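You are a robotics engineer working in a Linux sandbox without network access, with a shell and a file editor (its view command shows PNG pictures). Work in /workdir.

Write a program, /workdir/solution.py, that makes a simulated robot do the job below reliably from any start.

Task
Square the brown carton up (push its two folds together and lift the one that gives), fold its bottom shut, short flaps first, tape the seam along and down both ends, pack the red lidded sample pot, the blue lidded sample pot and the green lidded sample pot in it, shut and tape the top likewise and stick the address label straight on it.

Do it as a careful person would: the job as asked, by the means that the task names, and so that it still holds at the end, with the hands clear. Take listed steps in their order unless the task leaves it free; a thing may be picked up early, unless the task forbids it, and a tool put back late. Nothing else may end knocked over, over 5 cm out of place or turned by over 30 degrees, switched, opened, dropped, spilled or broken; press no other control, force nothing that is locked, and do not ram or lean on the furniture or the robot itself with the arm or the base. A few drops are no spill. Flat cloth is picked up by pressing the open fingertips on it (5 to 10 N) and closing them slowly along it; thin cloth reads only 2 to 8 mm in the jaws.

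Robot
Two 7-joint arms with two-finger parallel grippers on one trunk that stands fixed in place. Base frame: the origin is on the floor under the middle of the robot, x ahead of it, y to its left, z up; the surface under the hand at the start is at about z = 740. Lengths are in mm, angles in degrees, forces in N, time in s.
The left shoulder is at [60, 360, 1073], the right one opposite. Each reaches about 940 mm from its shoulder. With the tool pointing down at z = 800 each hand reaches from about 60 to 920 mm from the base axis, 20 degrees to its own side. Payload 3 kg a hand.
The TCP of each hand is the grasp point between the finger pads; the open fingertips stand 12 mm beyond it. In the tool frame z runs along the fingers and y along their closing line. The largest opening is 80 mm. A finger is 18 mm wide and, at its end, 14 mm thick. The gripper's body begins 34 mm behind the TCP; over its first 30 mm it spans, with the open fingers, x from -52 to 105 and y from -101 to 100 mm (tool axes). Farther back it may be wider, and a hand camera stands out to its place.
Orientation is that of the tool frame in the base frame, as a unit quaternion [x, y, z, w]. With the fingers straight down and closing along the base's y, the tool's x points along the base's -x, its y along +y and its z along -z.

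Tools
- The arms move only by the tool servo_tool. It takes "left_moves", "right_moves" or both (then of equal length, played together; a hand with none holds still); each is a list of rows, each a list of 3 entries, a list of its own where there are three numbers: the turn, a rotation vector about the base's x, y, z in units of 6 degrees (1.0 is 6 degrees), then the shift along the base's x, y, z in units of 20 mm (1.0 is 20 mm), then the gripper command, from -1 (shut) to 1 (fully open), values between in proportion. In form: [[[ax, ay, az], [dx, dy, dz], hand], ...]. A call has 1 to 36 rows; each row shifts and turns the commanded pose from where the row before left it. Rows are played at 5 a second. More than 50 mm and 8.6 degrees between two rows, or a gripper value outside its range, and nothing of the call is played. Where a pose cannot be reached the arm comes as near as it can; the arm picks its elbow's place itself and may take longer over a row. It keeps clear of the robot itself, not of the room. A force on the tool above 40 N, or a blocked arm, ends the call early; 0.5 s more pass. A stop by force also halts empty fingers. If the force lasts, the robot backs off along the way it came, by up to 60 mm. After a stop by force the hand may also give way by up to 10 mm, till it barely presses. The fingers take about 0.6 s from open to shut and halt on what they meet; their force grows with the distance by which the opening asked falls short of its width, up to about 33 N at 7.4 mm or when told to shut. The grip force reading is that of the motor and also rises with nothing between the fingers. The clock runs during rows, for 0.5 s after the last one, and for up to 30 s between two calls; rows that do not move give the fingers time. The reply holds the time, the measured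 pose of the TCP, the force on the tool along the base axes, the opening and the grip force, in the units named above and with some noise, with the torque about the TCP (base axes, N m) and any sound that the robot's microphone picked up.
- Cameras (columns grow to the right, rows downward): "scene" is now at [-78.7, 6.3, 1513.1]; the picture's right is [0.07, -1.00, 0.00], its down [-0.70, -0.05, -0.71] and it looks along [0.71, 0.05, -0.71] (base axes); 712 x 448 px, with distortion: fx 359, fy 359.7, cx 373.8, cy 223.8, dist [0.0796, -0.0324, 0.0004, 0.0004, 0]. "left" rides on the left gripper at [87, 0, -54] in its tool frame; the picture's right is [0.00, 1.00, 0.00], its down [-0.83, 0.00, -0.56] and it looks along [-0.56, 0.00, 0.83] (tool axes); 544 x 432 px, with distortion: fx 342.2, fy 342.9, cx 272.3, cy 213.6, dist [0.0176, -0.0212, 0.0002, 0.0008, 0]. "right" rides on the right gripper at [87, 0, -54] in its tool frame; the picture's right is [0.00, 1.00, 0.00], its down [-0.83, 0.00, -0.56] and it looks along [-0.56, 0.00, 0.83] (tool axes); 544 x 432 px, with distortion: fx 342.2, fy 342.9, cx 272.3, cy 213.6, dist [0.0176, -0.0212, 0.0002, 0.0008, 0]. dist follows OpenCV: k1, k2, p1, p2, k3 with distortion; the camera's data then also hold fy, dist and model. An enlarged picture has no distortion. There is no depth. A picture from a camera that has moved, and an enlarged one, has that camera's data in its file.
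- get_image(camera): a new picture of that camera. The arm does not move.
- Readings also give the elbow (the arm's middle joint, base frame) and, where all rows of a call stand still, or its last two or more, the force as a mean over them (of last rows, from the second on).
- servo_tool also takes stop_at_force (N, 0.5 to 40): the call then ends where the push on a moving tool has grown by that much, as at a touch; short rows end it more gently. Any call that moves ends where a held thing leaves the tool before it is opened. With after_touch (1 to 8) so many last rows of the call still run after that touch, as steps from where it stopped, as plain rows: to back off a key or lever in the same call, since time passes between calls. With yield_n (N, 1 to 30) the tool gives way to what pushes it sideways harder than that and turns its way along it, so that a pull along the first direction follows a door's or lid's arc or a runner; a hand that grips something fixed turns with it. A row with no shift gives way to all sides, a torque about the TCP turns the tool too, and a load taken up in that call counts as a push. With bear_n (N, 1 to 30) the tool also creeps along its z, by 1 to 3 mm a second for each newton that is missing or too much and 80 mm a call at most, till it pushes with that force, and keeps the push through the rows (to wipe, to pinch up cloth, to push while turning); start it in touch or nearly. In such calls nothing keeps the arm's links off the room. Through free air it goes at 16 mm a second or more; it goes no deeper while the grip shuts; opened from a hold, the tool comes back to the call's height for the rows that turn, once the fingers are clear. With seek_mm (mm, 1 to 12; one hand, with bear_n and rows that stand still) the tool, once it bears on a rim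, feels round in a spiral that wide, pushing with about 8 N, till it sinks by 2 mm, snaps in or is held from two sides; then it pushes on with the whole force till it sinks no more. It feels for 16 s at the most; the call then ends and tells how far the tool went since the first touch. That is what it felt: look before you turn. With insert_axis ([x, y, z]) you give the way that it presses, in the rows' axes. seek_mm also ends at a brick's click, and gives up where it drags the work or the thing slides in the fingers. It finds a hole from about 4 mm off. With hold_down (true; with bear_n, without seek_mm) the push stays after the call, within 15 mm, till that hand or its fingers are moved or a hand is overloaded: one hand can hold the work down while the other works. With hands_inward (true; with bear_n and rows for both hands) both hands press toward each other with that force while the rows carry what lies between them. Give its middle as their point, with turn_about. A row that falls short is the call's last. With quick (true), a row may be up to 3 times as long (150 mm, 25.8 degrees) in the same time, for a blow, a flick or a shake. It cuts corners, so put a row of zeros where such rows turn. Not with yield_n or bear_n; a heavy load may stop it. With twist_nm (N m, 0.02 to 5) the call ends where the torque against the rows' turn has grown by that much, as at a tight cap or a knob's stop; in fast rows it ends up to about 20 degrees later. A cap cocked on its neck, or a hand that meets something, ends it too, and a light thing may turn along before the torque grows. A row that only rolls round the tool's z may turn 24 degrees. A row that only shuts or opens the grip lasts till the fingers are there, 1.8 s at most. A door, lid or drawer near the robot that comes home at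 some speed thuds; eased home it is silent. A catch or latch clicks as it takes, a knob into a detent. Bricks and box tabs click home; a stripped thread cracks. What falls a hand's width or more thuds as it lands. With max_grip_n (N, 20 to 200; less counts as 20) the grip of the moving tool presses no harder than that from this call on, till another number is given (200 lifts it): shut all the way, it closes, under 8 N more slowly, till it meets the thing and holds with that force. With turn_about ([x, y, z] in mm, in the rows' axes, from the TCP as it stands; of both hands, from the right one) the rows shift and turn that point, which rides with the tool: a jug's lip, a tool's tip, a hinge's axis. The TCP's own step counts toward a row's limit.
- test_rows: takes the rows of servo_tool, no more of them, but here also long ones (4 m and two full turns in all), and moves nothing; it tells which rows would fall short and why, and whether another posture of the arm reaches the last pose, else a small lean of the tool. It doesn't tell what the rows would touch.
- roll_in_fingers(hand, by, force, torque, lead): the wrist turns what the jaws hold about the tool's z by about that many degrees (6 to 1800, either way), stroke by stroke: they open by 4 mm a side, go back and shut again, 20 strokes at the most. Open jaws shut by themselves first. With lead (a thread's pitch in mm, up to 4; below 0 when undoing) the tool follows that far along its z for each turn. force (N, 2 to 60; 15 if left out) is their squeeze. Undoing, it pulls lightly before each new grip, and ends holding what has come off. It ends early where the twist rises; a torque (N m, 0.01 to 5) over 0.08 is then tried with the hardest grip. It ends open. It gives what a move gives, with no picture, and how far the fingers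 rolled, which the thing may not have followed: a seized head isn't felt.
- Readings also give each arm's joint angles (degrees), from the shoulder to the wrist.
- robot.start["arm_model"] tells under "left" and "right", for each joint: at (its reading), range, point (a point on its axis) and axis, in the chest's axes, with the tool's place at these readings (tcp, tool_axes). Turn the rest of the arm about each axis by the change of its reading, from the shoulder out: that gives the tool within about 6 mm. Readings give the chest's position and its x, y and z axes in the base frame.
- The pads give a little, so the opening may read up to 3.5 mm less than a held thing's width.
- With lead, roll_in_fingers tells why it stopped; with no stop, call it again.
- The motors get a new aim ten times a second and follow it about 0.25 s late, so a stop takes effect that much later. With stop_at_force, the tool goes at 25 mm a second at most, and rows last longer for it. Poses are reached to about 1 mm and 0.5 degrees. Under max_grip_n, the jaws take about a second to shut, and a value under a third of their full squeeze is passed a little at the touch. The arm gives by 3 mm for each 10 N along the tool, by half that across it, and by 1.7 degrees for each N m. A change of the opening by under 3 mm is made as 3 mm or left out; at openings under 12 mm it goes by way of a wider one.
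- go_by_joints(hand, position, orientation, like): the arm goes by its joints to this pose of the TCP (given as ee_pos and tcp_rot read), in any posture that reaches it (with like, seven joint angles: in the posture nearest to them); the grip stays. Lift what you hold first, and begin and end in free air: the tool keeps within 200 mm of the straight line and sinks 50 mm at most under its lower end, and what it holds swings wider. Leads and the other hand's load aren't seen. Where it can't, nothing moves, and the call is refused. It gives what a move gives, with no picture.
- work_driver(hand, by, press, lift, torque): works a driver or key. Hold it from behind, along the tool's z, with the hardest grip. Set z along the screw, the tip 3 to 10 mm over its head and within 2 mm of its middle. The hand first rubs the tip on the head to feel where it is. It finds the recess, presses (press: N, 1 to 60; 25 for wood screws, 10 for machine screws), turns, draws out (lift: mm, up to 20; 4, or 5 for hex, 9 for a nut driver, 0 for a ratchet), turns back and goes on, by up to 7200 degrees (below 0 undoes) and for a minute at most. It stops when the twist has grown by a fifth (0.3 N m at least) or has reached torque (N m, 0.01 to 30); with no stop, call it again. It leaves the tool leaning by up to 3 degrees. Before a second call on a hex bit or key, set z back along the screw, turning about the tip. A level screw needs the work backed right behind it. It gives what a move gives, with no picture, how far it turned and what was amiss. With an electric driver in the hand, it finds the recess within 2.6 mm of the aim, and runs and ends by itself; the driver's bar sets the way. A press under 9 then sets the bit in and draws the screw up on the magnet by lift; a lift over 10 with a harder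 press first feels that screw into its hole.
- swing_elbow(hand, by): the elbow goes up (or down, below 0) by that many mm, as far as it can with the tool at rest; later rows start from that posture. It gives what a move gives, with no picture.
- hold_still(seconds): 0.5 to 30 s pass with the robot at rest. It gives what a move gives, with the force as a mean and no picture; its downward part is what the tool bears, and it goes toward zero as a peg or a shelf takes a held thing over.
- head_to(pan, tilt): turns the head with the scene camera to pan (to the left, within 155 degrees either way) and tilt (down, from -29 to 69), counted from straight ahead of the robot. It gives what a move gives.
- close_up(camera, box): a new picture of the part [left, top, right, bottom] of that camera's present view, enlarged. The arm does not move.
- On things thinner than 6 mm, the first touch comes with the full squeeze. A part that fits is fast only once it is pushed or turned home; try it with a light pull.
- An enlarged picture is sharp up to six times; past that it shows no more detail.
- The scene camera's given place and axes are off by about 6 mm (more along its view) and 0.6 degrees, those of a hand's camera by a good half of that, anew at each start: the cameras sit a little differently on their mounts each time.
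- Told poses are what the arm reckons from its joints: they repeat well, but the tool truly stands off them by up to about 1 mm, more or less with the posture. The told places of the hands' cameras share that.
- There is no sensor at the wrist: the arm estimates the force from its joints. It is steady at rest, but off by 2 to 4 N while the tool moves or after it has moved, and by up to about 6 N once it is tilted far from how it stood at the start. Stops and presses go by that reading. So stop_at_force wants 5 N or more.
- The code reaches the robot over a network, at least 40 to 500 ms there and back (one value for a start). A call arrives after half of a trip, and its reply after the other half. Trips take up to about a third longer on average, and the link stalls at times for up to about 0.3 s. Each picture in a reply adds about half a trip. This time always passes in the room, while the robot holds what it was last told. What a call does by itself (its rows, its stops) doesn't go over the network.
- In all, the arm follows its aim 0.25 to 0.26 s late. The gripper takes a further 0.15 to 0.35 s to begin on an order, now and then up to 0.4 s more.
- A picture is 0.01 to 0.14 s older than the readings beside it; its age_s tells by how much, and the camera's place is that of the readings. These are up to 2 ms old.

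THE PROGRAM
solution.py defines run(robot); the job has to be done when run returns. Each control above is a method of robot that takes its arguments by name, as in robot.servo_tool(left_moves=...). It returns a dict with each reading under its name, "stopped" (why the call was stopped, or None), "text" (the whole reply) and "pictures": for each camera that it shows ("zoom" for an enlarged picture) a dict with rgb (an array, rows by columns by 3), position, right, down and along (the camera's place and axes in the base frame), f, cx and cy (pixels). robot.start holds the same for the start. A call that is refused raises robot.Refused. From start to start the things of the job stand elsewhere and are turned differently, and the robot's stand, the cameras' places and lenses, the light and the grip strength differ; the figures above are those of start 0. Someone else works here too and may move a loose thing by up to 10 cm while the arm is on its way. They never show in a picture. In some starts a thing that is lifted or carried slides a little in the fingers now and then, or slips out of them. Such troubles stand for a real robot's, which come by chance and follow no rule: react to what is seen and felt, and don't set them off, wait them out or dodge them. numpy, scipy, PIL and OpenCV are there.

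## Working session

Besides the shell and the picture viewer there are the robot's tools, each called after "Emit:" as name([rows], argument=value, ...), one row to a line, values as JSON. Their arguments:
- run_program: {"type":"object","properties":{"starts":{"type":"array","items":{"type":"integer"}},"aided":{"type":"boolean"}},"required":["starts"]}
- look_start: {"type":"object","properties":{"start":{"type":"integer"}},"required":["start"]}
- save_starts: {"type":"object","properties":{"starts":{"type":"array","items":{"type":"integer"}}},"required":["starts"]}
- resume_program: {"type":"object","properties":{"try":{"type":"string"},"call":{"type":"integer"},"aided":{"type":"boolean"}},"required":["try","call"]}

Start 0 reads:
time: 0.0
left_ee_pos: [569.1, 150.6, 1021.5]
left_tcp_rot: [0.0, 1.0, 0.0, 0.0]
left_force: [0.0, 0.0, 0.0]
left_wrist_torque: [0.0, 0.0, 0.0]
left_finger_gap: 80.1
left_gripper_force: 0.1
left_joint angles: [17.3, 3.5, 5.1, 121.9, -0.4, 54.7, 22.6]
left_elbow: [154.1, 323.1, 1383.0]
right_ee_pos: [609.0, -340.5, 1055.3]
right_tcp_rot: [-0.001, 1.0, 0.0, 0.001]
right_force: [0.0, 0.0, 0.0]
right_wrist_torque: [0.0, 0.0, 0.0]
right_finger_gap: 80.1
right_gripper_force: 0.1
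right_joint angles: [1.1, 1.2, 1.0, 119.5, 0.0, 59.2, 1.9]
right_elbow: [148.9, -357.0, 1386.9]
chest position: [-0.1, 0.1, 1073.2]
chest axes: [[1.0, 0.0, 0.0], [0.0, 1.0, 0.0], [0.0, 0.0, 1.0]]
head pan, tilt: [4.3, 44.9]
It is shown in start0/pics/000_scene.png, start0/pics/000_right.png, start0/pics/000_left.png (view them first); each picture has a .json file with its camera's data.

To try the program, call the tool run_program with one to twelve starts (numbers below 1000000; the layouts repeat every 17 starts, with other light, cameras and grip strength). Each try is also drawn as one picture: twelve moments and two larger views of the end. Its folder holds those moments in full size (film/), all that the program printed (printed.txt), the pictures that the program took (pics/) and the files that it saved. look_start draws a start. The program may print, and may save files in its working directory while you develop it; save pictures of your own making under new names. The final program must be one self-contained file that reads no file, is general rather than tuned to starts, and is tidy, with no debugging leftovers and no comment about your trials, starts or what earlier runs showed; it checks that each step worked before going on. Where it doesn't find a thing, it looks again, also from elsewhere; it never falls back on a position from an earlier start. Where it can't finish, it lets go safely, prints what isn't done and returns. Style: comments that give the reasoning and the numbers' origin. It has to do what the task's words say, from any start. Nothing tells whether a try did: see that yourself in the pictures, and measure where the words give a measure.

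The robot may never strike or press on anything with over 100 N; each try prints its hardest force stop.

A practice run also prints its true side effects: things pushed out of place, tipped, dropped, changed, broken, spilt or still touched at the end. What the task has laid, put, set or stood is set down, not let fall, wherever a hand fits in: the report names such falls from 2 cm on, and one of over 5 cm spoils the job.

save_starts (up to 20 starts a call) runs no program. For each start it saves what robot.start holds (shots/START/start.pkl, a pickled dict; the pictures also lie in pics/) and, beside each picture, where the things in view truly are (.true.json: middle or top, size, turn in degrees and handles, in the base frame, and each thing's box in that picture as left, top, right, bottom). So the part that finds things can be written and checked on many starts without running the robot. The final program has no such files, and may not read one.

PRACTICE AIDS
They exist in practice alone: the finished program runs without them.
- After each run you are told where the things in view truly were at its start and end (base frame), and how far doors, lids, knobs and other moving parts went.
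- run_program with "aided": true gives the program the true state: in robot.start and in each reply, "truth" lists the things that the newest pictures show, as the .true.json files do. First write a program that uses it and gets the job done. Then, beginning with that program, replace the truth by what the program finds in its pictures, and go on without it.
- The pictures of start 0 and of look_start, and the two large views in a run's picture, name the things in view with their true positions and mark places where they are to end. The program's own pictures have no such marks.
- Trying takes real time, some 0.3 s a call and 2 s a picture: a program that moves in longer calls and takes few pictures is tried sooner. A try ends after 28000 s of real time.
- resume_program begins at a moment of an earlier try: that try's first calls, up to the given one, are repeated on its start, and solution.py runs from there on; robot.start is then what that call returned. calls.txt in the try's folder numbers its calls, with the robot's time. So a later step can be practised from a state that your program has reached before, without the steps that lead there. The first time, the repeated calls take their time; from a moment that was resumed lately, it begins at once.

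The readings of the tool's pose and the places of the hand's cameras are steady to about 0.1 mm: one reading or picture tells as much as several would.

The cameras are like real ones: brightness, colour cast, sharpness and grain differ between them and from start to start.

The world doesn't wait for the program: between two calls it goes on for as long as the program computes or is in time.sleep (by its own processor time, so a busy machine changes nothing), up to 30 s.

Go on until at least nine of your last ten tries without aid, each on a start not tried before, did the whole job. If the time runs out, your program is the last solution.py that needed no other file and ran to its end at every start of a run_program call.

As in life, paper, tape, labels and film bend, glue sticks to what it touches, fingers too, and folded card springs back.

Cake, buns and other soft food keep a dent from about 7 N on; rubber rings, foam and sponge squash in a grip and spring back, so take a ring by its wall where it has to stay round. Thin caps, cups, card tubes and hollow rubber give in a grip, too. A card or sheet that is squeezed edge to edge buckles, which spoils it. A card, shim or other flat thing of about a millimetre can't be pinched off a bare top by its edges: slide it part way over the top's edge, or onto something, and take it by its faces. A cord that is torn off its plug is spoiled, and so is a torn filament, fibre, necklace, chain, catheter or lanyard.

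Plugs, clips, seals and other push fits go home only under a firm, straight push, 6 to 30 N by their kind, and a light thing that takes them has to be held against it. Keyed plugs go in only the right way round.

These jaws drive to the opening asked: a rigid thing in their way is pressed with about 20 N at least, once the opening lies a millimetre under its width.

```bash
cd /workdir; ls -laR . | head -50; nproc; free -g; python3 -c "import cv2, scipy, numpy; print(cv2.__version__, scipy.__version__, numpy.__version__)"; pip list 2>/dev/null
```

```text
.:
total 16
drwxr-xr-x  4 agent agent 4096 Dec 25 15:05 .
drwxr-xr-x 22 root  root  4096 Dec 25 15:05 ..
drwxr-xr-x  2 agent agent 4096 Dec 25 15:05 pics
drwxr-xr-x  3 agent agent 4096 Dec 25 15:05 start0

./pics:
total 8
drwxr-xr-x 2 agent agent 4096 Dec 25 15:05 .
drwxr-xr-x 4 agent agent 4096 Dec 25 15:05 ..

./start0:
total 12
drwxr-xr-x 3 agent agent 4096 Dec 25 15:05 .
drwxr-xr-x 4 agent agent 4096 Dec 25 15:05 ..
drwxr-xr-x 2 agent agent 4096 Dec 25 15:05 pics

./start0/pics:
total 1168
drwxr-xr-x 2 agent agent   4096 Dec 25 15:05 .
drwxr-xr-x 3 agent agent   4096 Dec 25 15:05 ..
-rw-r--r-- 1 agent agent    269 Jan  1  1970 000_left.json
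-rw-r--r-- 1 agent agent 341295 Jan  1  1970 000_left.png
-rw-r--r-- 1 agent agent    272 Jan  1  1970 000_right.json
-rw-r--r-- 1 agent agent 355352 Jan  1  1970 000_right.png
-rw-r--r-- 1 agent agent    272 Jan  1  1970 000_scene.json
-rw-r--r-- 1 agent agent 471148 Jan  1  1970 000_scene.png
2
               total        used        free      shared  buff/cache   available
Mem:               3           0           3           0           0           3
Swap:              0           0           0
4.12.0 1.16.1 2.3.5
```

View /workdir/start0/pics/000_scene.png

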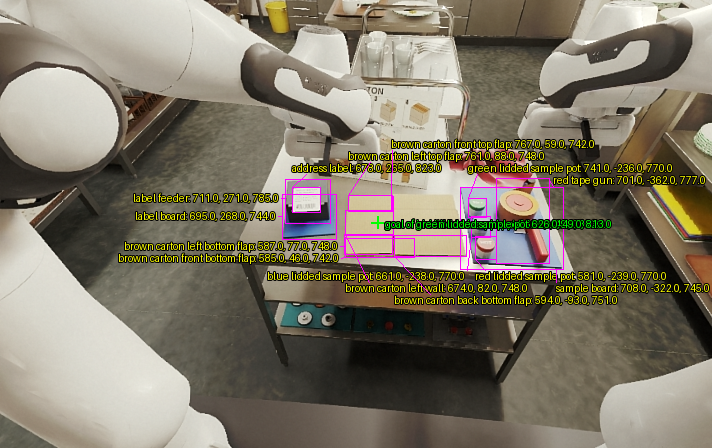

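View /workdir/start0/pics/000_right.png

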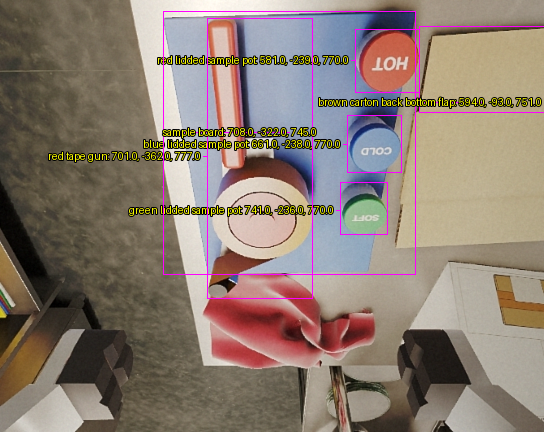

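View /workdir/start0/pics/000_left.png

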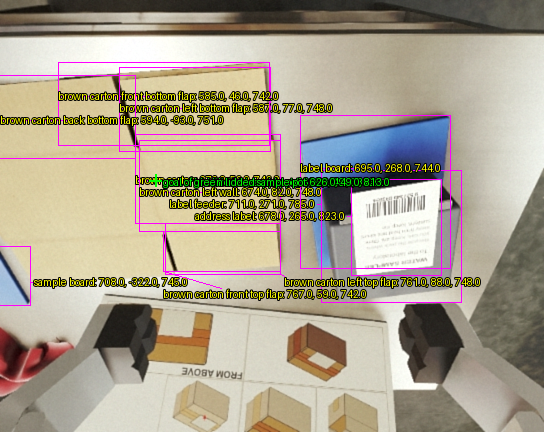

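Emit:
save_starts(starts=[0,1,2,3,4,5,6,7,8,9,10,11,12,13,14,15,16])

```text
shots/0: start.pkl, pics/000_scene.true.json, pics/000_right.true.json, pics/000_left.true.json
shots/1: start.pkl, pics/000_scene.true.json, pics/000_right.true.json, pics/000_left.true.json
shots/2: start.pkl, pics/000_scene.true.json, pics/000_right.true.json, pics/000_left.true.json
shots/3: start.pkl, pics/000_scene.true.json, pics/000_right.true.json, pics/000_left.true.json
shots/4: start.pkl, pics/000_scene.true.json, pics/000_right.true.json, pics/000_left.true.json
shots/5: start.pkl, pics/000_scene.true.json, pics/000_right.true.json, pics/000_left.true.json
shots/6: start.pkl, pics/000_scene.true.json, pics/000_right.true.json, pics/000_left.true.json
shots/7: start.pkl, pics/000_scene.true.json, pics/000_right.true.json, pics/000_left.true.json
shots/8: start.pkl, pics/000_scene.true.json, pics/000_right.true.json, pics/000_left.true.json
shots/9: start.pkl, pics/000_scene.true.json, pics/000_right.true.json, pics/000_left.true.json
shots/10: start.pkl, pics/000_scene.true.json, pics/000_right.true.json, pics/000_left.true.json
shots/11: start.pkl, pics/000_scene.true.json, pics/000_right.true.json, pics/000_left.true.json
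shots/12: start.pkl, pics/000_scene.true.json, pics/000_right.true.json, pics/000_left.true.json
shots/13: start.pkl, pics/000_scene.true.json, pics/000_right.true.json, pics/000_left.true.json
shots/14: start.pkl, pics/000_scene.true.json, pics/000_right.true.json, pics/000_left.true.json
shots/15: start.pkl, pics/000_scene.true.json, pics/000_right.true.json, pics/000_left.true.json
shots/16: start.pkl, pics/000_scene.true.json, pics/000_right.true.json, pics/000_left.true.json
```

```bash
cd /workdir; cat start0/pics/*.json; ls -R shots | head -40
```

```text
{"position": [483.6, 149.7, 1074.3], "right": [-0.0012, 1.0, 0.0006], "down": [0.8271, 0.0006, 0.562], "along": [0.562, 0.0013, -0.8271], "f": 342.2, "cx": 272.3, "cy": 213.6, "fy": 342.9, "dist": [0.0176, -0.0212, 0.0002, 0.0008, 0], "model": "radial", "age_s": 0.023}{"position": [522.0, -339.7, 1109.0], "right": [-0.0028, 1.0, 0.0008], "down": [0.8263, 0.0018, 0.5632], "along": [0.5632, 0.0023, -0.8263], "f": 342.2, "cx": 272.3, "cy": 213.6, "fy": 342.9, "dist": [0.0176, -0.0212, 0.0002, 0.0008, 0], "model": "radial", "age_s": 0.037}{"position": [-78.7, 6.3, 1513.1], "right": [0.0743, -0.9972, 0.0], "down": [-0.7041, -0.0525, -0.7081], "along": [0.7062, 0.0526, -0.7061], "f": 359.0, "cx": 373.8, "cy": 223.8, "fy": 359.7, "dist": [0.0796, -0.0324, 0.0004, 0.0004, 0], "model": "radial", "age_s": 0.032}shots:
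0
1
10
11
12
13
14
15
16
2
3
4
5
6
7
8
9

shots/0:
pics
start.pkl

shots/0/pics:
000_left.json
000_left.png
000_left.true.json
000_right.json
000_right.png
000_right.true.json
000_scene.json
000_scene.png
000_scene.true.json

shots/1:
pics
start.pkl

shots/1/pics:
000_left.json
```

```bash
cd /workdir; cat shots/0/pics/000_scene.true.json; echo; cat shots/0/pics/000_left.true.json; echo; python3 -c "
import pickle
d=pickle.load(open('shots/0/start.pkl','rb'))
for k,v in d.items():
    if k=='pictures':
        for c,p in v.items(): print(c,{a:(b if a!='rgb' else b.shape) for a,b in p.items()})
    else: print(k,v)
"
```

```text
{"time_s": 0.0, "things": [{"name": "brown carton", "centre": [676.0, 52.0, 742.0], "size": [200.0, 111.0, 4.0], "yaw": -86.0, "tilt": 0, "foot_top_z": [740.0, 743.0]}, {"name": "red lidded sample pot", "centre": [581.0, -239.0, 770.0], "size": [48.0, 48.0, 43.0], "yaw": -89.0, "tilt": 0, "foot_top_z": [748.0, 791.0], "box": [475, 236, 496, 259]}, {"name": "brown carton inside", "top": [626.0, 49.0, 813.0], "size": [188.0, 128.0], "yaw": -86.0}, {"name": "blue lidded sample pot", "centre": [661.0, -238.0, 770.0], "size": [48.0, 48.0, 43.0], "yaw": -89.0, "tilt": 0, "foot_top_z": [748.0, 791.0], "box": [471, 216, 490, 237]}, {"name": "green lidded sample pot", "centre": [741.0, -236.0, 770.0], "size": [48.0, 48.0, 43.0], "yaw": -89.0, "tilt": 0, "foot_top_z": [749.0, 792.0], "box": [468, 198, 486, 217]}, {"name": "address label", "centre": [678.0, 265.0, 823.0], "size": [76.0, 100.0, 0.0], "yaw": -79.0, "tilt": 0, "foot_top_z": [822.0, 824.0], "box": [292, 187, 320, 212]}, {"name": "brown carton left bottom flap", "centre": [587.0, 77.0, 748.0], "handles": [[561.0, 53.0, 749.0]], "moves": "turns", "axis": [0.07, -1.0, 0.03], "pivot": [622.0, 79.0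, 748.0], "now": 0.0, "shut_open": [90.0, 0.0], "box": [344, 234, 392, 254]}, {"name": "brown carton front bottom flap", "centre": [585.0, 46.0, 742.0], "handles": [[555.0, 77.0, 742.0]], "moves": "turns", "axis": [-0.07, 1.0, 0.0], "pivot": [620.0, 49.0, 742.0], "now": 0.0, "shut_open": [90.0, 0.0], "box": [345, 238, 414, 257]}, {"name": "brown carton left wall", "centre": [674.0, 82.0, 748.0], "moves": "turns", "axis": [-1.0, -0.07, 0.0], "pivot": [679.0, 13.0, 749.0], "now": 2.0, "shut_open": [90.0, 0.0], "box": [345, 210, 393, 235]}, {"name": "red tape gun", "centre": [701.0, -362.0, 777.0], "size": [307.0, 125.0, 58.0], "yaw": 1.0, "tilt": 0, "foot_top_z": [748.0, 807.0], "handles": [[608.0, -381.0, 777.0]], "box": [496, 178, 549, 263]}, {"name": "label feeder", "centre": [711.0, 271.0, 785.0], "size": [120.0, 118.0, 75.0], "yaw": -79.0, "tilt": 0, "foot_top_z": [748.0, 823.0], "box": [285, 179, 330, 223]}, {"name": "sample board", "centre": [708.0, -322.0, 745.0], "size": [230.0, 320.0, 8.0], "yaw": -89.0, "tilt": 0, "foot_top_z": [740.0, 749.0], "box": [460, 187, 563, 269]}, {"name": "label board", "centre": [695.0, 268.0, 744.0], "size": [150.0, 180.0, 8.0], "yaw": -79.0, "tilt": 0, "foot_top_z": [740.0, 748.0], "box": [282, 194, 336, 239]}, {"name": "brown carton left top flap", "centre": [761.0, 88.0, 748.0], "handles": [[788.0, 90.0, 748.0]], "moves": "turns", "axis": [-0.07, 1.0, -0.03], "pivot": [725.0, 86.0, 748.0], "now": 0.0, "shut_open": [90.0, 0.0], "box": [348, 195, 392, 211]}, {"name": "brown carton front top flap", "centre": [767.0, 59.0, 742.0], "handles": [[794.0, 60.0, 742.0]], "moves": "turns", "axis": [0.07, -1.0, 0.0], "pivot": [731.0, 56.0, 742.0], "now": 0.0, "shut_open": [90.0, 0.0], "box": [391, 196, 393, 209]}, {"name": "brown carton back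 bottom flap", "centre": [594.0, -93.0, 751.0], "handles": [[569.0, -127.0, 751.0]], "moves": "turns", "axis": [0.07, -1.0, 0.0], "pivot": [630.0, -91.0, 751.0], "now": 0.0, "shut_open": [90.0, 0.0], "box": [394, 235, 466, 256]}]}
{"time_s": 0.0, "things": [{"name": "brown carton", "centre": [676.0, 52.0, 742.0], "size": [200.0, 111.0, 4.0], "yaw": -86.0, "tilt": 0, "foot_top_z": [740.0, 743.0], "box": [135, 134, 280, 223]}, {"name": "red lidded sample pot", "centre": [581.0, -239.0, 770.0], "size": [48.0, 48.0, 43.0], "yaw": -89.0, "tilt": 0, "foot_top_z": [748.0, 791.0]}, {"name": "brown carton inside", "top": [626.0, 49.0, 813.0], "size": [188.0, 128.0], "yaw": -86.0}, {"name": "blue lidded sample pot", "centre": [661.0, -238.0, 770.0], "size": [48.0, 48.0, 43.0], "yaw": -89.0, "tilt": 0, "foot_top_z": [748.0, 791.0]}, {"name": "green lidded sample pot", "centre": [741.0, -236.0, 770.0], "size": [48.0, 48.0, 43.0], "yaw": -89.0, "tilt": 0, "foot_top_z": [749.0, 792.0]}, {"name": "address label", "centre": [678.0, 265.0, 823.0], "size": [76.0, 100.0, 0.0], "yaw": -79.0, "tilt": 0, "foot_top_z": [822.0, 824.0], "box": [351, 179, 441, 275]}, {"name": "brown carton left bottom flap", "centre": [587.0, 77.0, 748.0], "handles": [[561.0, 53.0, 749.0]], "moves": "turns", "axis": [0.07, -1.0, 0.03], "pivot": [622.0, 79.0, 748.0], "now": 0.0, "shut_open": [90.0, 0.0], "box": [119, 67, 270, 151]}, {"name": "brown carton front bottom flap", "centre": [585.0, 46.0, 742.0], "handles": [[555.0, 77.0, 742.0]], "moves": "turns", "axis": [-0.07, 1.0, 0.0], "pivot": [620.0, 49.0, 742.0], "now": 0.0, "shut_open": [90.0, 0.0], "box": [58, 62, 269, 145]}, {"name": "brown carton left wall", "centre": [674.0, 82.0, 748.0], "moves": "turns", "axis": [-1.0, -0.07, 0.0], "pivot": [679.0, 13.0,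 749.0], "now": 2.0, "shut_open": [90.0, 0.0], "box": [139, 140, 280, 231]}, {"name": "red tape gun", "centre": [701.0, -362.0, 777.0], "size": [307.0, 125.0, 58.0], "yaw": 1.0, "tilt": 0, "foot_top_z": [748.0, 807.0], "handles": [[608.0, -381.0, 777.0]]}, {"name": "label feeder", "centre": [711.0, 271.0, 785.0], "size": [120.0, 118.0, 75.0], "yaw": -79.0, "tilt": 0, "foot_top_z": [748.0, 823.0], "box": [321, 170, 461, 302]}, {"name": "sample board", "centre": [708.0, -322.0, 745.0], "size": [230.0, 320.0, 8.0], "yaw": -89.0, "tilt": 0, "foot_top_z": [740.0, 749.0], "box": [-3, 246, 30, 305]}, {"name": "label board", "centre": [695.0, 268.0, 744.0], "size": [150.0, 180.0, 8.0], "yaw": -79.0, "tilt": 0, "foot_top_z": [740.0, 748.0], "box": [300, 115, 450, 268]}, {"name": "brown carton left top flap", "centre": [761.0, 88.0, 748.0], "handles": [[788.0, 90.0, 748.0]], "moves": "turns", "axis": [-0.07, 1.0, -0.03], "pivot": [725.0, 86.0, 748.0], "now": 0.0, "shut_open": [90.0, 0.0], "box": [165, 223, 280, 274]}, {"name": "brown carton front top flap", "centre": [767.0, 59.0, 742.0], "handles": [[794.0, 60.0, 742.0]], "moves": "turns", "axis": [0.07, -1.0, 0.0], "pivot": [731.0, 56.0, 742.0], "now": 0.0, "shut_open": [90.0, 0.0], "box": [163, 231, 280, 271]}, {"name": "brown carton back bottom flap", "centre": [594.0, -93.0, 751.0], "handles": [[569.0, -127.0, 751.0]], "moves": "turns", "axis": [0.07, -1.0, 0.0], "pivot": [630.0, -91.0, 751.0], "now": 0.0, "shut_open": [90.0, 0.0], "box": [-3, 75, 135, 158]}]}
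stopped None
text time: 0.0
left_ee_pos: [569.1, 150.6, 1021.5]
left_tcp_rot: [0.0, 1.0, 0.0, 0.0]
left_force: [0.0, 0.0, 0.0]
left_wrist_torque: [0.0, 0.0, 0.0]
left_finger_gap: 80.1
left_gripper_force: 0.1
left_joint angles: [17.3, 3.5, 5.1, 121.9, -0.4, 54.7, 22.6]
left_elbow: [154.1, 323.1, 1383.0]
right_ee_pos: [609.0, -340.5, 1055.3]
right_tcp_rot: [-0.001, 1.0, 0.0, 0.001]
right_force: [0.0, 0.0, 0.0]
right_wrist_torque: [0.0, 0.0, 0.0]
right_finger_gap: 80.1
right_gripper_force: 0.1
right_joint angles: [1.1, 1.2, 1.0, 119.5, 0.0, 59.2, 1.9]
right_elbow: [148.9, -357.0, 1386.9]
chest position: [-0.1, 0.1, 1073.2]
chest axes: [[1.0, 0.0, 0.0], [0.0, 1.0, 0.0], [0.0, 0.0, 1.0]]
head pan, tilt: [4.3, 44.9]
time 0.0
left_ee_pos [569.1, 150.6, 1021.5]
left_tcp_rot [0.0, 1.0, 0.0, 0.0]
left_force [0.0, 0.0, 0.0]
left_wrist_torque [0.0, 0.0, 0.0]
left_finger_gap 80.1
left_gripper_force 0.1
left_joint angles [17.3, 3.5, 5.1, 121.9, -0.4, 54.7, 22.6]
left_elbow [154.1, 323.1, 1383.0]
right_ee_pos [609.0, -340.5, 1055.3]
right_tcp_rot [-0.001, 1.0, 0.0, 0.001]
right_force [0.0, 0.0, 0.0]
right_wrist_torque [0.0, 0.0, 0.0]
right_finger_gap 80.1
right_gripper_force 0.1
right_joint angles [1.1, 1.2, 1.0, 119.5, 0.0, 59.2, 1.9]
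right_elbow [148.9, -357.0, 1386.9]
chest position [-0.1, 0.1, 1073.2]
chest axes [[1.0, 0.0, 0.0], [0.0, 1.0, 0.0], [0.0, 0.0, 1.0]]
head pan, tilt [4.3, 44.9]
scene {'position': array([ -78.7,    6.3, 1513.1]), 'right': array([ 0.0743, -0.9972,  0.    ]), 'down': array([-0.7041, -0.0525, -0.7081]), 'along': array([ 0.7062,  0.0526, -0.7061]), 'f': 359.0, 'cx': 373.8, 'cy': 223.8, 'fy': 359.7, 'dist': array([ 0.0796, -0.0324,  0.0004,  0.0004,  0.    ]), 'model': 'radial', 'age_s': 0.032, 'rgb': (448, 712, 3)}
right {'position': array([ 522. , -339.7, 1109. ]), 'right': array([-2.8e-03,  1.0e+00,  8.0e-04]), 'down': array([0.8263, 0.0018, 0.5632]), 'along': array([ 0.5632,  0.0023, -0.8263]), 'f': 342.2, 'cx': 272.3, 'cy': 213.6, 'fy': 342.9, 'dist': array([ 0.0176, -0.0212,  0.0002,  0.0008,  0.    ]), 'model': 'radial', 'age_s': 0.037, 'rgb': (432, 544, 3)}
left {'position': array([ 483.6,  149.7, 1074.3]), 'right': array([-1.2e-03,  1.0e+00,  6.0e-04]), 'down': array([8.271e-01, 6.000e-04, 5.620e-01]), 'along': array([ 0.562 ,  0.0013, -0.8271]), 'f': 342.2, 'cx': 272.3, 'cy': 213.6, 'fy': 342.9, 'dist': array([ 0.0176, -0.0212,  0.0002,  0.0008,  0.    ]), 'model': 'radial', 'age_s': 0.023, 'rgb': (432, 544, 3)}
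arm_model {'left': {'at': [17.29, 3.49, 5.14, 121.86, -0.38, 54.67, 22.63], 'range': [[-164.0, 164.0], [-99.0, 99.0], [-164.0, 164.0], [6.0, 174.0], [-164.0, 164.0], [-33.0, 179.0], [-209.0, 119.0]], 'point': [[60.0, 360.0, 0.0], [60.0, 360.0, 0.0], [78.4, 354.3, 315.4], [154.5, 322.8, 310.4], [487.9, 184.4, 155.6], [487.9, 184.4, 155.6], [569.1, 150.5, 48.6]], 'axis': [[0.0, 0.0, -1.0], [0.2972, 0.9548, 0.0], [-0.0582, 0.0181, -0.9981], [0.3813, 0.9244, -0.0055], [-0.7529, 0.314, 0.5784], [0.3849, 0.923, 0.0], [0.0001, 0.0, 1.0]], 'slides': [False, False, False, False, False, False, False], 'tcp': [569.1, 150.5, -51.4], 'tool_axes': [[-1.0, 0.0001, 0.0001], [0.0001, 1.0, 0.0], [-0.0001, 0.0, -1.0]]}, 'right': {'at': [1.08, 1.19, 0.95, 119.5, -0.01, 59.24, 1.95], 'range': [[-164.0, 164.0], [-99.0, 99.0], [-164.0, 164.0], [6.0, 174.0], [-164.0, 164.0], [-33.0, 179.0], [-209.0, 119.0]], 'point': [[60.0, -360.0, 0.0], [60.0, -360.0, 0.0], [66.6, -359.9, 315.9], [149.0, -357.0, 314.2], [521.1, -343.7, 189.2], [521.1, -343.7, 189.2], [609.2, -340.6, 82.3]], 'axis': [[0.0, 0.0, 1.0], [-0.0188, 0.9998, 0.0], [0.0208, 0.0004, 0.9998], [-0.0355, 0.9994, 0.0003], [0.8594, 0.0307, -0.5104], [-0.0356, 0.9994, 0.0002], [0.0011, 0.0002, -1.0]], 'slides': [False, False, False, False, False, False, False], 'tcp': [609.3, -340.5, -17.7], 'tool_axes': [[-1.0, -0.0016, -0.0011], [-0.0016, 1.0, 0.0002], [0.0011, 0.0002, -1.0]]}}
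```

```bash
cd /workdir; mkdir -p v; python3 -c "
import cv2,numpy as np
ims=[cv2.imread(f'shots/{i}/pics/000_scene.png') for i in range(17)]
print([i.shape for i in ims])
for k in range(0,17,6):
    s=[cv2.resize(i,(712,448)) for i in ims[k:k+6]]
    while len(s)<6: s.append(s[0]*0)
    cv2.imwrite(f'v/sc{k}.png',np.vstack([np.hstack(s[j:j+2]) for j in (0,2,4)]))
"
```

```text
[(448, 712, 3), (448, 712, 3), (448, 712, 3), (448, 712, 3), (448, 712, 3), (448, 712, 3), (448, 712, 3), (448, 712, 3), (448, 712, 3), (448, 712, 3), (448, 712, 3), (448, 712, 3), (448, 712, 3), (448, 712, 3), (448, 712, 3), (448, 712, 3), (448, 712, 3)]
```

View /workdir/v/sc0.png

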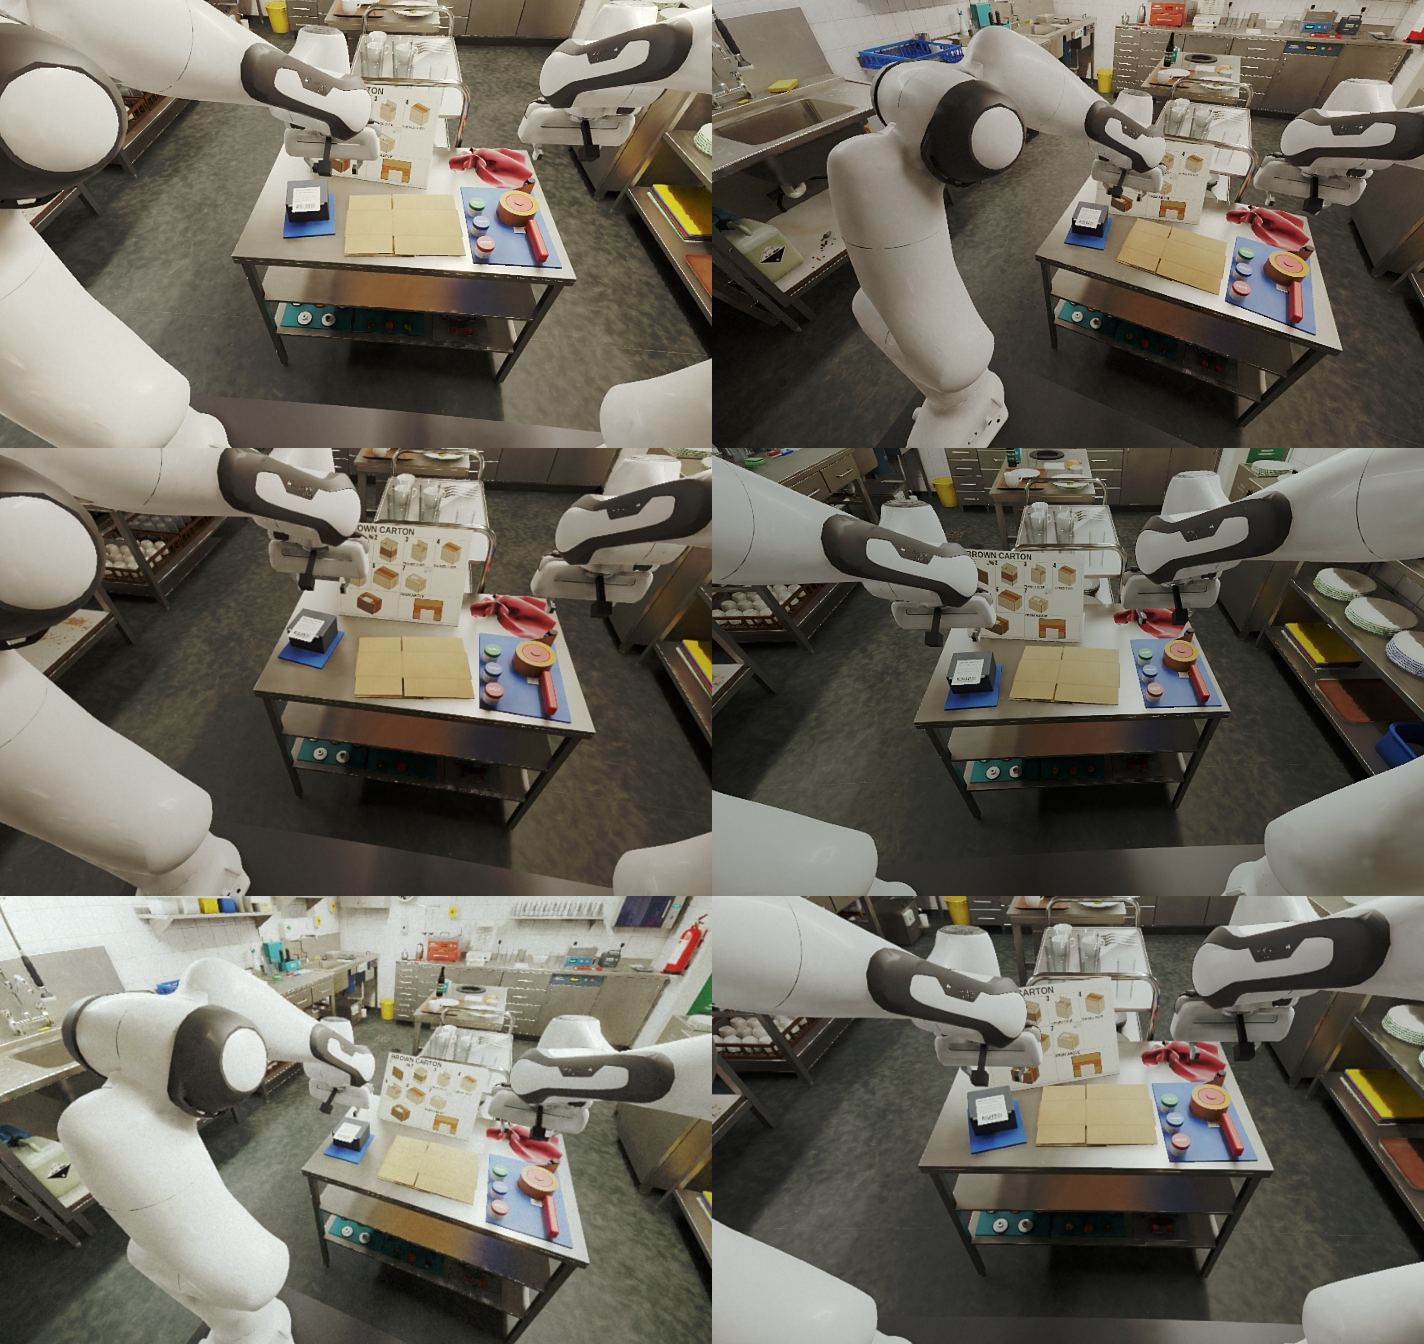

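View /workdir/v/sc6.png

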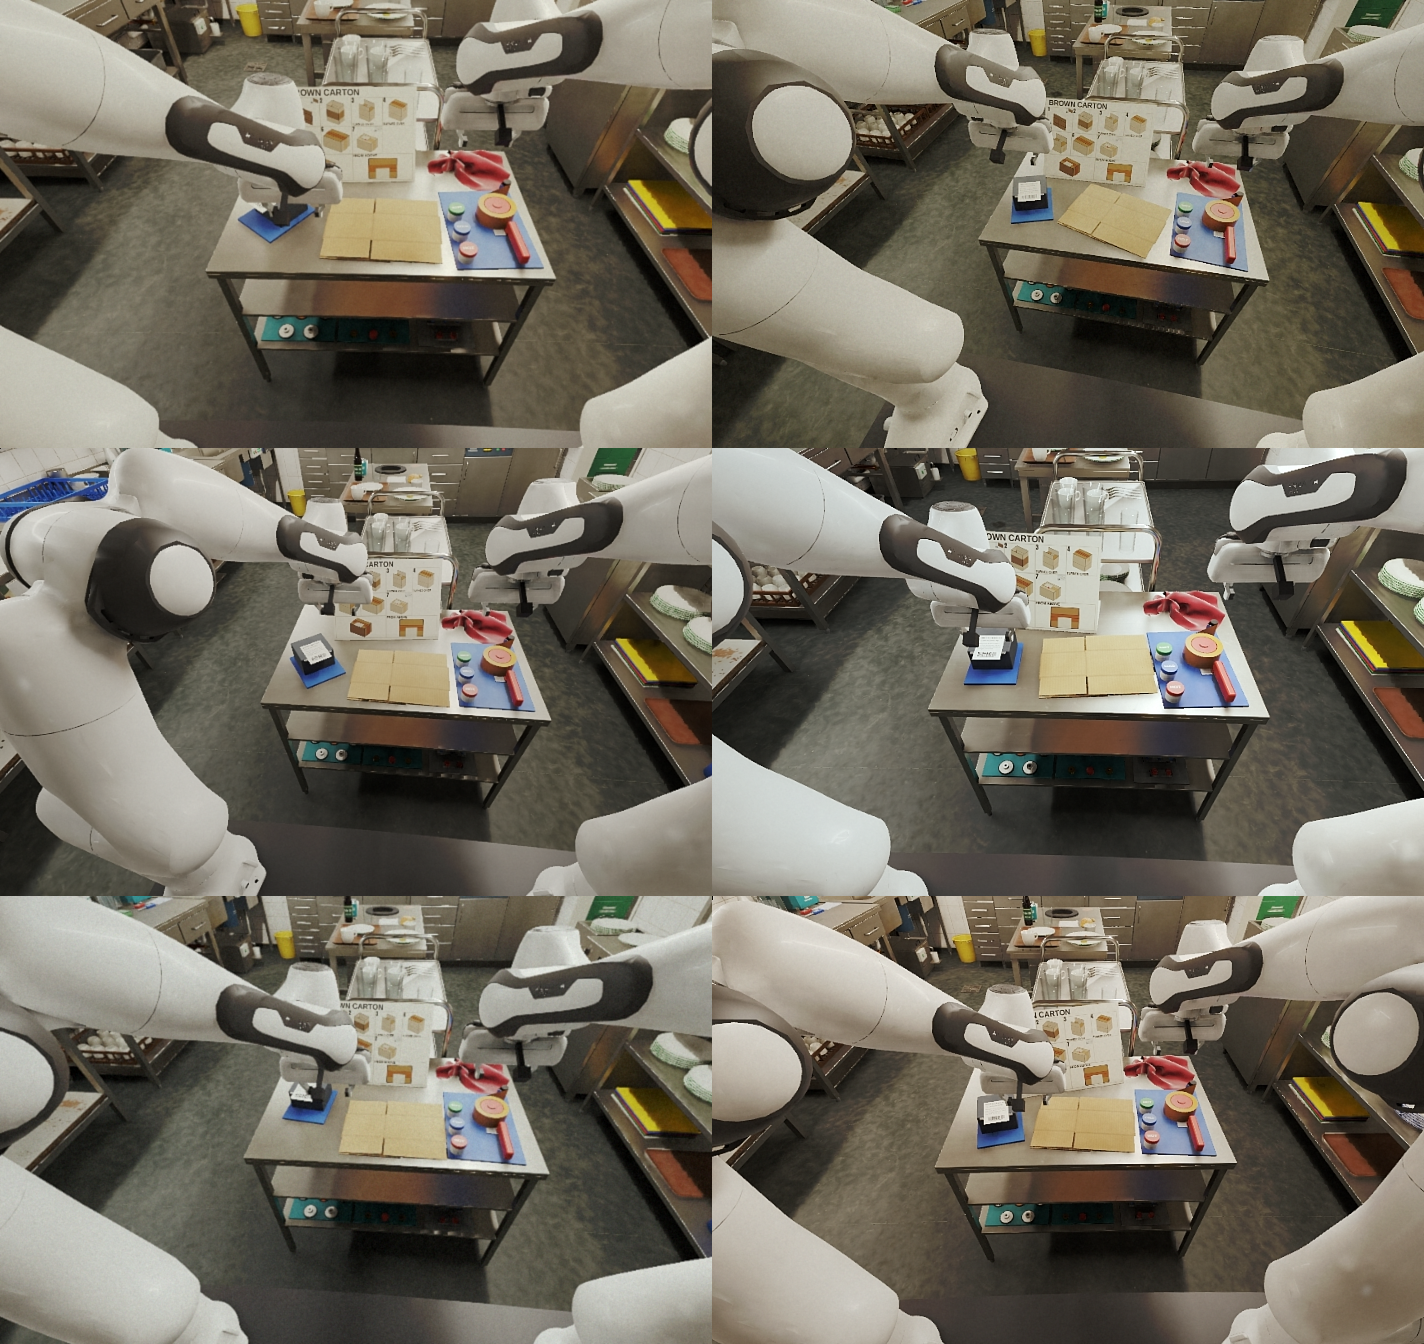

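```bash
cd /workdir; python3 -c "
import json,pickle
for i in range(17):
    t={x['name']:x for x in json.load(open(f'shots/{i}/pics/000_scene.true.json'))['things']}
    d=pickle.load(open(f'shots/{i}/start.pkl','rb'))
    def s(n):
        x=t.get(n)
        return '-' if x is None else '%s y%s'%([int(v) for v in x['centre']],x.get('yaw'))
    print(i,'C',s('brown carton'),t['brown carton']['size'],t['brown carton inside']['size'],'gun',s('red tape gun'),'R',s('red lidded sample pot'),'G',s('green lidded sample pot'),'lab',s('address label'), [k for k in t if 'gun' in k and 'red' not in k])
"
```

```text
0 C [676, 52, 742] y-86.0 [200.0, 111.0, 4.0] [188.0, 128.0] gun [701, -362, 777] y1.0 R [581, -239, 770] y-89.0 G [741, -236, 770] y-89.0 lab [678, 265, 823] y-79.0 []
1 C [714, 65, 742] y-94.0 [200.0, 111.0, 4.0] [188.0, 128.0] gun [698, -350, 777] y-6.0 R [594, -214, 770] y-96.0 G [752, -230, 770] y-96.0 lab [689, 310, 823] y-83.0 []
2 C [674, 77, 742] y-83.0 [200.0, 111.0, 4.0] [188.0, 128.0] gun [694, -347, 777] y-3.0 R [582, -216, 770] y-93.0 G [741, -224, 770] y-93.0 lab [712, 337, 823] y-101.0 []
3 C [703, 80, 742] y-97.0 [200.0, 111.0, 4.0] [188.0, 128.0] gun [691, -373, 777] y0.0 R [573, -248, 769] y-90.0 G [733, -249, 769] y-90.0 lab [633, 302, 823] y-87.0 []
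4 C [710, 177, 742] y-90.0 [200.0, 111.0, 4.0] [188.0, 128.0] gun [698, -254, 777] y1.0 R [577, -132, 770] y-89.0 G [737, -129, 770] y-89.0 lab [690, 437, 823] y-89.0 []
5 C [716, 56, 742] y-89.0 [200.0, 111.0, 4.0] [188.0, 128.0] gun [696, -355, 777] y2.0 R [574, -235, 770] y-88.0 G [733, -229, 770] y-88.0 lab [649, 270, 823] y-73.0 []
6 C [690, 52, 742] y-93.0 [200.0, 111.0, 4.0] [188.0, 128.0] gun [699, -362, 777] y3.0 R [574, -245, 770] y-87.0 G [734, -236, 770] y-87.0 lab [723, 316, 823] y-128.0 []
7 C [726, 122, 742] y-110.0 [200.0, 111.0, 4.0] [188.0, 128.0] gun [698, -302, 777] y-5.0 R [592, -167, 770] y-96.0 G [751, -182, 770] y-96.0 lab [698, 365, 823] y-72.0 []
8 C [674, 63, 742] y-93.0 [200.0, 111.0, 4.0] [188.0, 128.0] gun [700, -355, 777] y-1.0 R [583, -229, 770] y-91.0 G [743, -231, 770] y-91.0 lab [691, 291, 823] y-55.0 []
9 C [698, 63, 742] y-86.0 [200.0, 111.0, 4.0] [188.0, 128.0] gun [700, -339, 777] y4.0 R [574, -222, 770] y-86.0 G [733, -212, 770] y-86.0 lab [684, 302, 823] y-88.0 []
10 C [675, 57, 742] y-92.0 [200.0, 111.0, 4.0] [188.0, 128.0] gun [700, -341, 777] y-2.0 R [587, -212, 770] y-92.0 G [746, -218, 770] y-92.0 lab [757, 294, 823] y-97.0 []
11 C [705, 62, 742] y-96.0 [200.0, 111.0, 4.0] [188.0, 128.0] gun [700, -347, 777] y-3.0 R [589, -216, 770] y-93.0 G [749, -225, 770] y-93.0 lab [675, 279, 823] y-78.0 []
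12 C [693, 78, 742] y-85.0 [200.0, 111.0, 4.0] [188.0, 128.0] gun [701, -348, 777] y2.0 R [580, -227, 770] y-88.0 G [739, -222, 770] y-88.0 lab [728, 318, 823] y-111.0 []
13 C [675, 62, 742] y-95.0 [200.0, 111.0, 4.0] [188.0, 128.0] gun - R [572, -240, 770] y-89.0 G [732, -237, 770] y-89.0 lab [715, 286, 823] y-66.0 []
14 C [697, 70, 742] y-97.0 [200.0, 111.0, 4.0] [188.0, 128.0] gun [690, -378, 777] y0.0 R [572, -253, 769] y-90.0 G [732, -254, 769] y-90.0 lab [706, 328, 823] y-80.0 []
15 C [735, 50, 742] y-86.0 [200.0, 111.0, 4.0] [188.0, 128.0] gun [703, -364, 777] y5.0 R [574, -250, 770] y-85.0 G [733, -236, 770] y-85.0 lab [646, 283, 823] y-94.0 []
16 C [692, 73, 742] y-87.0 [200.0, 111.0, 4.0] [188.0, 128.0] gun [693, -365, 777] y0.0 R [574, -241, 770] y-90.0 G [734, -240, 770] y-90.0 lab [684, 306, 823] y-100.0 []
```

```bash
cd /workdir; cat > lib.py <<'EOF'
import numpy as np, cv2
from scipy.spatial.transform import Rotation as Rot

A = lambda *v: np.array(v, float)
def unit(v):
    v = np.asarray(v, float); return v / np.linalg.norm(v)
def frame(z, y):
    z = unit(z); y = unit(np.asarray(y, float) - z * np.dot(y, z))
    return np.column_stack([np.cross(y, z), y, z])
def rot(axis, deg):
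    return Rot.from_rotvec(unit(axis) * np.radians(deg)).as_matrix()
X, Y, Z = np.eye(3)
DOWN = frame(-Z, Y)

class Bot:
    def __init__(s, robot):
        s.r = robot; s.last = robot.start
        s.g = {h: float(np.clip(s.last[h + '_finger_gap'], 0, 80)) for h in ('left', 'right')}
    def pos(s, h): return np.array(s.last[h + '_ee_pos'], float)
    def R(s, h): return Rot.from_quat(s.last[h + '_tcp_rot']).as_matrix()
    def F(s, h): return np.array(s.last[h + '_force'], float)
    def gap(s, h): return s.last[h + '_finger_gap']
    def call(s, name, **k):
        r = getattr(s.r, name)(**k)
        if 'left_ee_pos' in r: s.last = r
        return r
    def rows(s, h, p, R, g, n):
        dp = (p - s.pos(h)) / n / 20
        dr = np.degrees(Rot.from_matrix(R @ s.R(h).T).as_rotvec()) / n / 6
        return [[dr.tolist(), dp.tolist(), g / 40 - 1]] * n
    def go(s, step=40, turn=8, n=1, **k):
        T = {}
        for h in ('left', 'right'):
            if h in k:
                t = list(k.pop(h)) + [None] * 2
                p = s.pos(h) if t[0] is None else np.array(t[0], float)
                R = s.R(h) if t[1] is None else t[1]
                if t[2] is not None: s.g[h] = t[2]
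                T[h] = (p, R)
                n = max(n, int(np.ceil(np.linalg.norm(p - s.pos(h)) / step)),
                        int(np.ceil(np.degrees(Rot.from_matrix(R @ s.R(h).T).magnitude()) / turn)))
        n = min(n, 36)
        return s.call('servo_tool', **{h + '_moves': s.rows(h, *T[h], s.g[h], n) for h in T}, **k)
EOF
cat > solution.py <<'EOF'
exec(open('/workdir/lib.py').read())
def run(robot):
    b = Bot(robot)
    r = b.go(left=([560,330,1000],DOWN), right=([560,-340,1000],DOWN))
    print(r['text'], r['pictures'].keys())
    r = robot.get_image(camera='scene'); print(r['text'], r.keys())
    r = robot.close_up(camera='scene', box=[320,75,450,195]); print(r['text'])
    r = robot.close_up(camera='scene', box=[455,160,575,275])
    r = robot.close_up(camera='scene', box=[270,165,350,245])
    r = robot.close_up(camera='scene', box=[335,180,475,270])
    r = b.go(left=([700,80,950],rot(Y,-25)@DOWN))
    r = robot.get_image(camera='left')
    r = robot.close_up(camera='left', box=[100,100,450,432])
EOF
```

```text
(no output)
```

Emit:
run_program(starts=[0], aided=true)

```text
start 0: the program ran to its end; ended at 8 s after 9 calls; force stops 0; side effects: none; picture: runs/002_start0/film.png
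truly, at the start (base frame, mm): brown carton middle [676.0, 52.0, 742.0], turned -86.0 degrees; red lidded sample pot middle [581.0, -239.0, 770.0], turned -89.0 degrees; brown carton inside top [626.0, 49.0, 813.0], turned -86.0 degrees; blue lidded sample pot middle [661.0, -238.0, 770.0], turned -89.0 degrees; green lidded sample pot middle [741.0, -236.0, 770.0], turned -89.0 degrees; address label middle [678.0, 265.0, 823.0], turned -79.0 degrees; brown carton left bottom flap middle [587.0, 77.0, 748.0], turned to 0.0 degrees (shut 90.0, open 0.0); brown carton front bottom flap middle [585.0, 46.0, 742.0], turned to 0.0 degrees (shut 90.0, open 0.0); brown carton left wall middle [674.0, 82.0, 748.0], turned to 2.0 degrees (shut 90.0, open 0.0); red tape gun middle [701.0, -362.0, 777.0], turned 1.0 degrees; label feeder middle [711.0, 271.0, 785.0], turned -79.0 degrees; sample board middle [708.0, -322.0, 745.0], turned -89.0 degrees; label board middle [695.0, 268.0, 744.0], turned -79.0 degrees; brown carton left top flap middle [761.0, 88.0, 748.0], turned to 0.0 degrees (shut 90.0, open 0.0); brown carton front top flap middle [767.0, 59.0, 742.0], turned to 0.0 degrees (shut 90.0, open 0.0); brown carton back bottom flap middle [594.0, -93.0, 751.0], turned to 0.0 degrees (shut 90.0, open 0.0)
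truly, at the end (base frame, mm): red lidded sample pot middle [581.0, -239.0, 770.0], turned -89.0 degrees; brown carton inside top [626.0, 49.0, 813.0], turned -86.0 degrees; blue lidded sample pot middle [661.0, -238.0, 770.0], turned -89.0 degrees; green lidded sample pot middle [741.0, -236.0, 770.0], turned -89.0 degrees; address label middle [678.0, 265.0, 823.0], turned -79.0 degrees; brown carton left wall middle [674.0, 82.0, 748.0], turned to 2.0 degrees (shut 90.0, open 0.0); brown carton left top flap middle [761.0, 88.0, 748.0], turned to 0.0 degrees (shut 90.0, open 0.0); brown carton front top flap middle [767.0, 59.0, 742.0], turned to 0.0 degrees (shut 90.0, open 0.0); brown carton left bottom flap middle [587.0, 77.0, 748.0], turned to 0.0 degrees (shut 90.0, open 0.0); brown carton front bottom flap middle [585.0, 46.0, 742.0], turned to 0.0 degrees (shut 90.0, open 0.0); label feeder middle [711.0, 271.0, 785.0], turned -79.0 degrees; brown carton back wall middle [685.0, -87.0, 751.0], turned to 178.0 degrees (shut 90.0, open 0.0); brown carton back top flap middle [776.0, -81.0, 751.0], turned to 0.0 degrees (shut 90.0, open 0.0); label board middle [695.0, 268.0, 744.0], turned -79.0 degrees; red tape gun middle [701.0, -362.0, 777.0], turned 1.0 degrees; brown carton back bottom flap middle [594.0, -93.0, 751.0], turned to 0.0 degrees (shut 90.0, open 0.0)
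truly, parts that move: brown carton left bottom flap turns from 90 (shut) to 0 (open) degrees: 0 at the start, 0 to 0 on the way, 0 at the end; brown carton front bottom flap turns from 90 (shut) to 0 (open) degrees: 0 at the start, 0 to 0 on the way, 0 at the end; brown carton left wall turns from 90 (shut) to 0 (open) degrees: 2 at the start, 2 to 2 on the way, 2 at the end; brown carton left top flap turns from 90 (shut) to 0 (open) degrees: 0 at the start, 0 to 0 on the way, 0 at the end; brown carton front top flap turns from 90 (shut) to 0 (open) degrees: 0 at the start, 0 to 0 on the way, 0 at the end; brown carton back bottom flap turns from 90 (shut) to 0 (open) degrees: 0 at the start, 0 to 0 on the way, 0 at the end; brown carton right bottom flap turns from 90 (shut) to 0 (open) degrees: -0 at the start, -0 to -0 on the way, -0 at the end; brown carton right wall turns from 90 (shut) to 0 (open) degrees: 2 at the start, 2 to 2 on the way, 2 at the end
time: 1.7
left_ee_pos: [560.2, 330.0, 1000.2]
left_tcp_rot: [0.001, 1.0, -0.002, 0.0]
left_force: [0.4, -1.2, 1.1]
left_wrist_torque: [0.28, 0.28, -0.2]
left_finger_gap: 80.1
left_gripper_force: 0.1
left_joint angles: [7.5, -2.8, -4.1, 133.1, 0.0, 49.7, 3.3]
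left_elbow: [127.2, 357.0, 1393.0]
right_ee_pos: [560.1, -340.6, 1000.4]
right_tcp_rot: [-0.001, 1.0, 0.0, 0.001]
right_force: [-0.3, 0.3, -1.6]
right_wrist_torque: [0.09, 0.05, 0.03]
right_finger_gap: 80.1
right_gripper_force: 0.0
right_joint angles: [1.2, -3.0, 1.1, 133.3, 0.1, 49.5, 2.1]
right_elbow: [126.1, -357.0, 1393.0]
left joints allow a turn about the tool's z of: [210.0, -110.0]
right joints allow a turn about the tool's z of: [110.0, -210.0]
chest position: [-0.2, -0.1, 1073.2]
chest axes: [[1.0, 0.0001, 0.0001], [-0.0001, 1.0, 0.0002], [-0.0001, -0.0002, 1.0]]
head pan, tilt: [4.3, 44.9] dict_keys([])
taken dict_keys(['stopped', 'text', 'taken', 'truth', 'pictures'])
3.80 times; it has an f, cx and cy of its own
```

```bash
cd /workdir; ls -R runs/002_start0; cat runs/002_start0/calls.txt; python3 -c "
import cv2,glob
for f in sorted(glob.glob('runs/002_start0/pics/*.png')): print(f,cv2.imread(f).shape)"
```

```text
runs/002_start0:
calls.txt
film
film.png
pics
printed.txt
solution.py

runs/002_start0/film:
00_0s.png
01_0s.png
02_2s.png
03_2s.png
04_2s.png
05_2s.png
06_7s.png
07_7s.png
08_7s.png
09_7s.png
10_8s.png
11_8s.png

runs/002_start0/pics:
000_left.json
000_left.png
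000_right.json
000_right.png
000_scene.json
000_scene.png
002_scene.json
002_scene.png
003_zoom.json
003_zoom.png
004_zoom.json
004_zoom.png
005_zoom.json
005_zoom.png
006_zoom.json
006_zoom.png
008_left.json
008_left.png
010_zoom.json
010_zoom.png
1 1.7 s servo_tool
2 2.1 s get_image
3 2.7 s close_up
4 3.3 s close_up
5 3.8 s close_up
6 4.4 s close_up
7 7.0 s servo_tool
8 7.4 s get_image
9 8.0 s close_up
runs/002_start0/pics/000_left.png (432, 544, 3)
runs/002_start0/pics/000_right.png (432, 544, 3)
runs/002_start0/pics/000_scene.png (448, 712, 3)
runs/002_start0/pics/002_scene.png (448, 712, 3)
runs/002_start0/pics/003_zoom.png (449, 712, 3)
runs/002_start0/pics/004_zoom.png (449, 712, 3)
runs/002_start0/pics/005_zoom.png (449, 712, 3)
runs/002_start0/pics/006_zoom.png (449, 712, 3)
runs/002_start0/pics/008_left.png (432, 544, 3)
runs/002_start0/pics/010_zoom.png (435, 544, 3)
```

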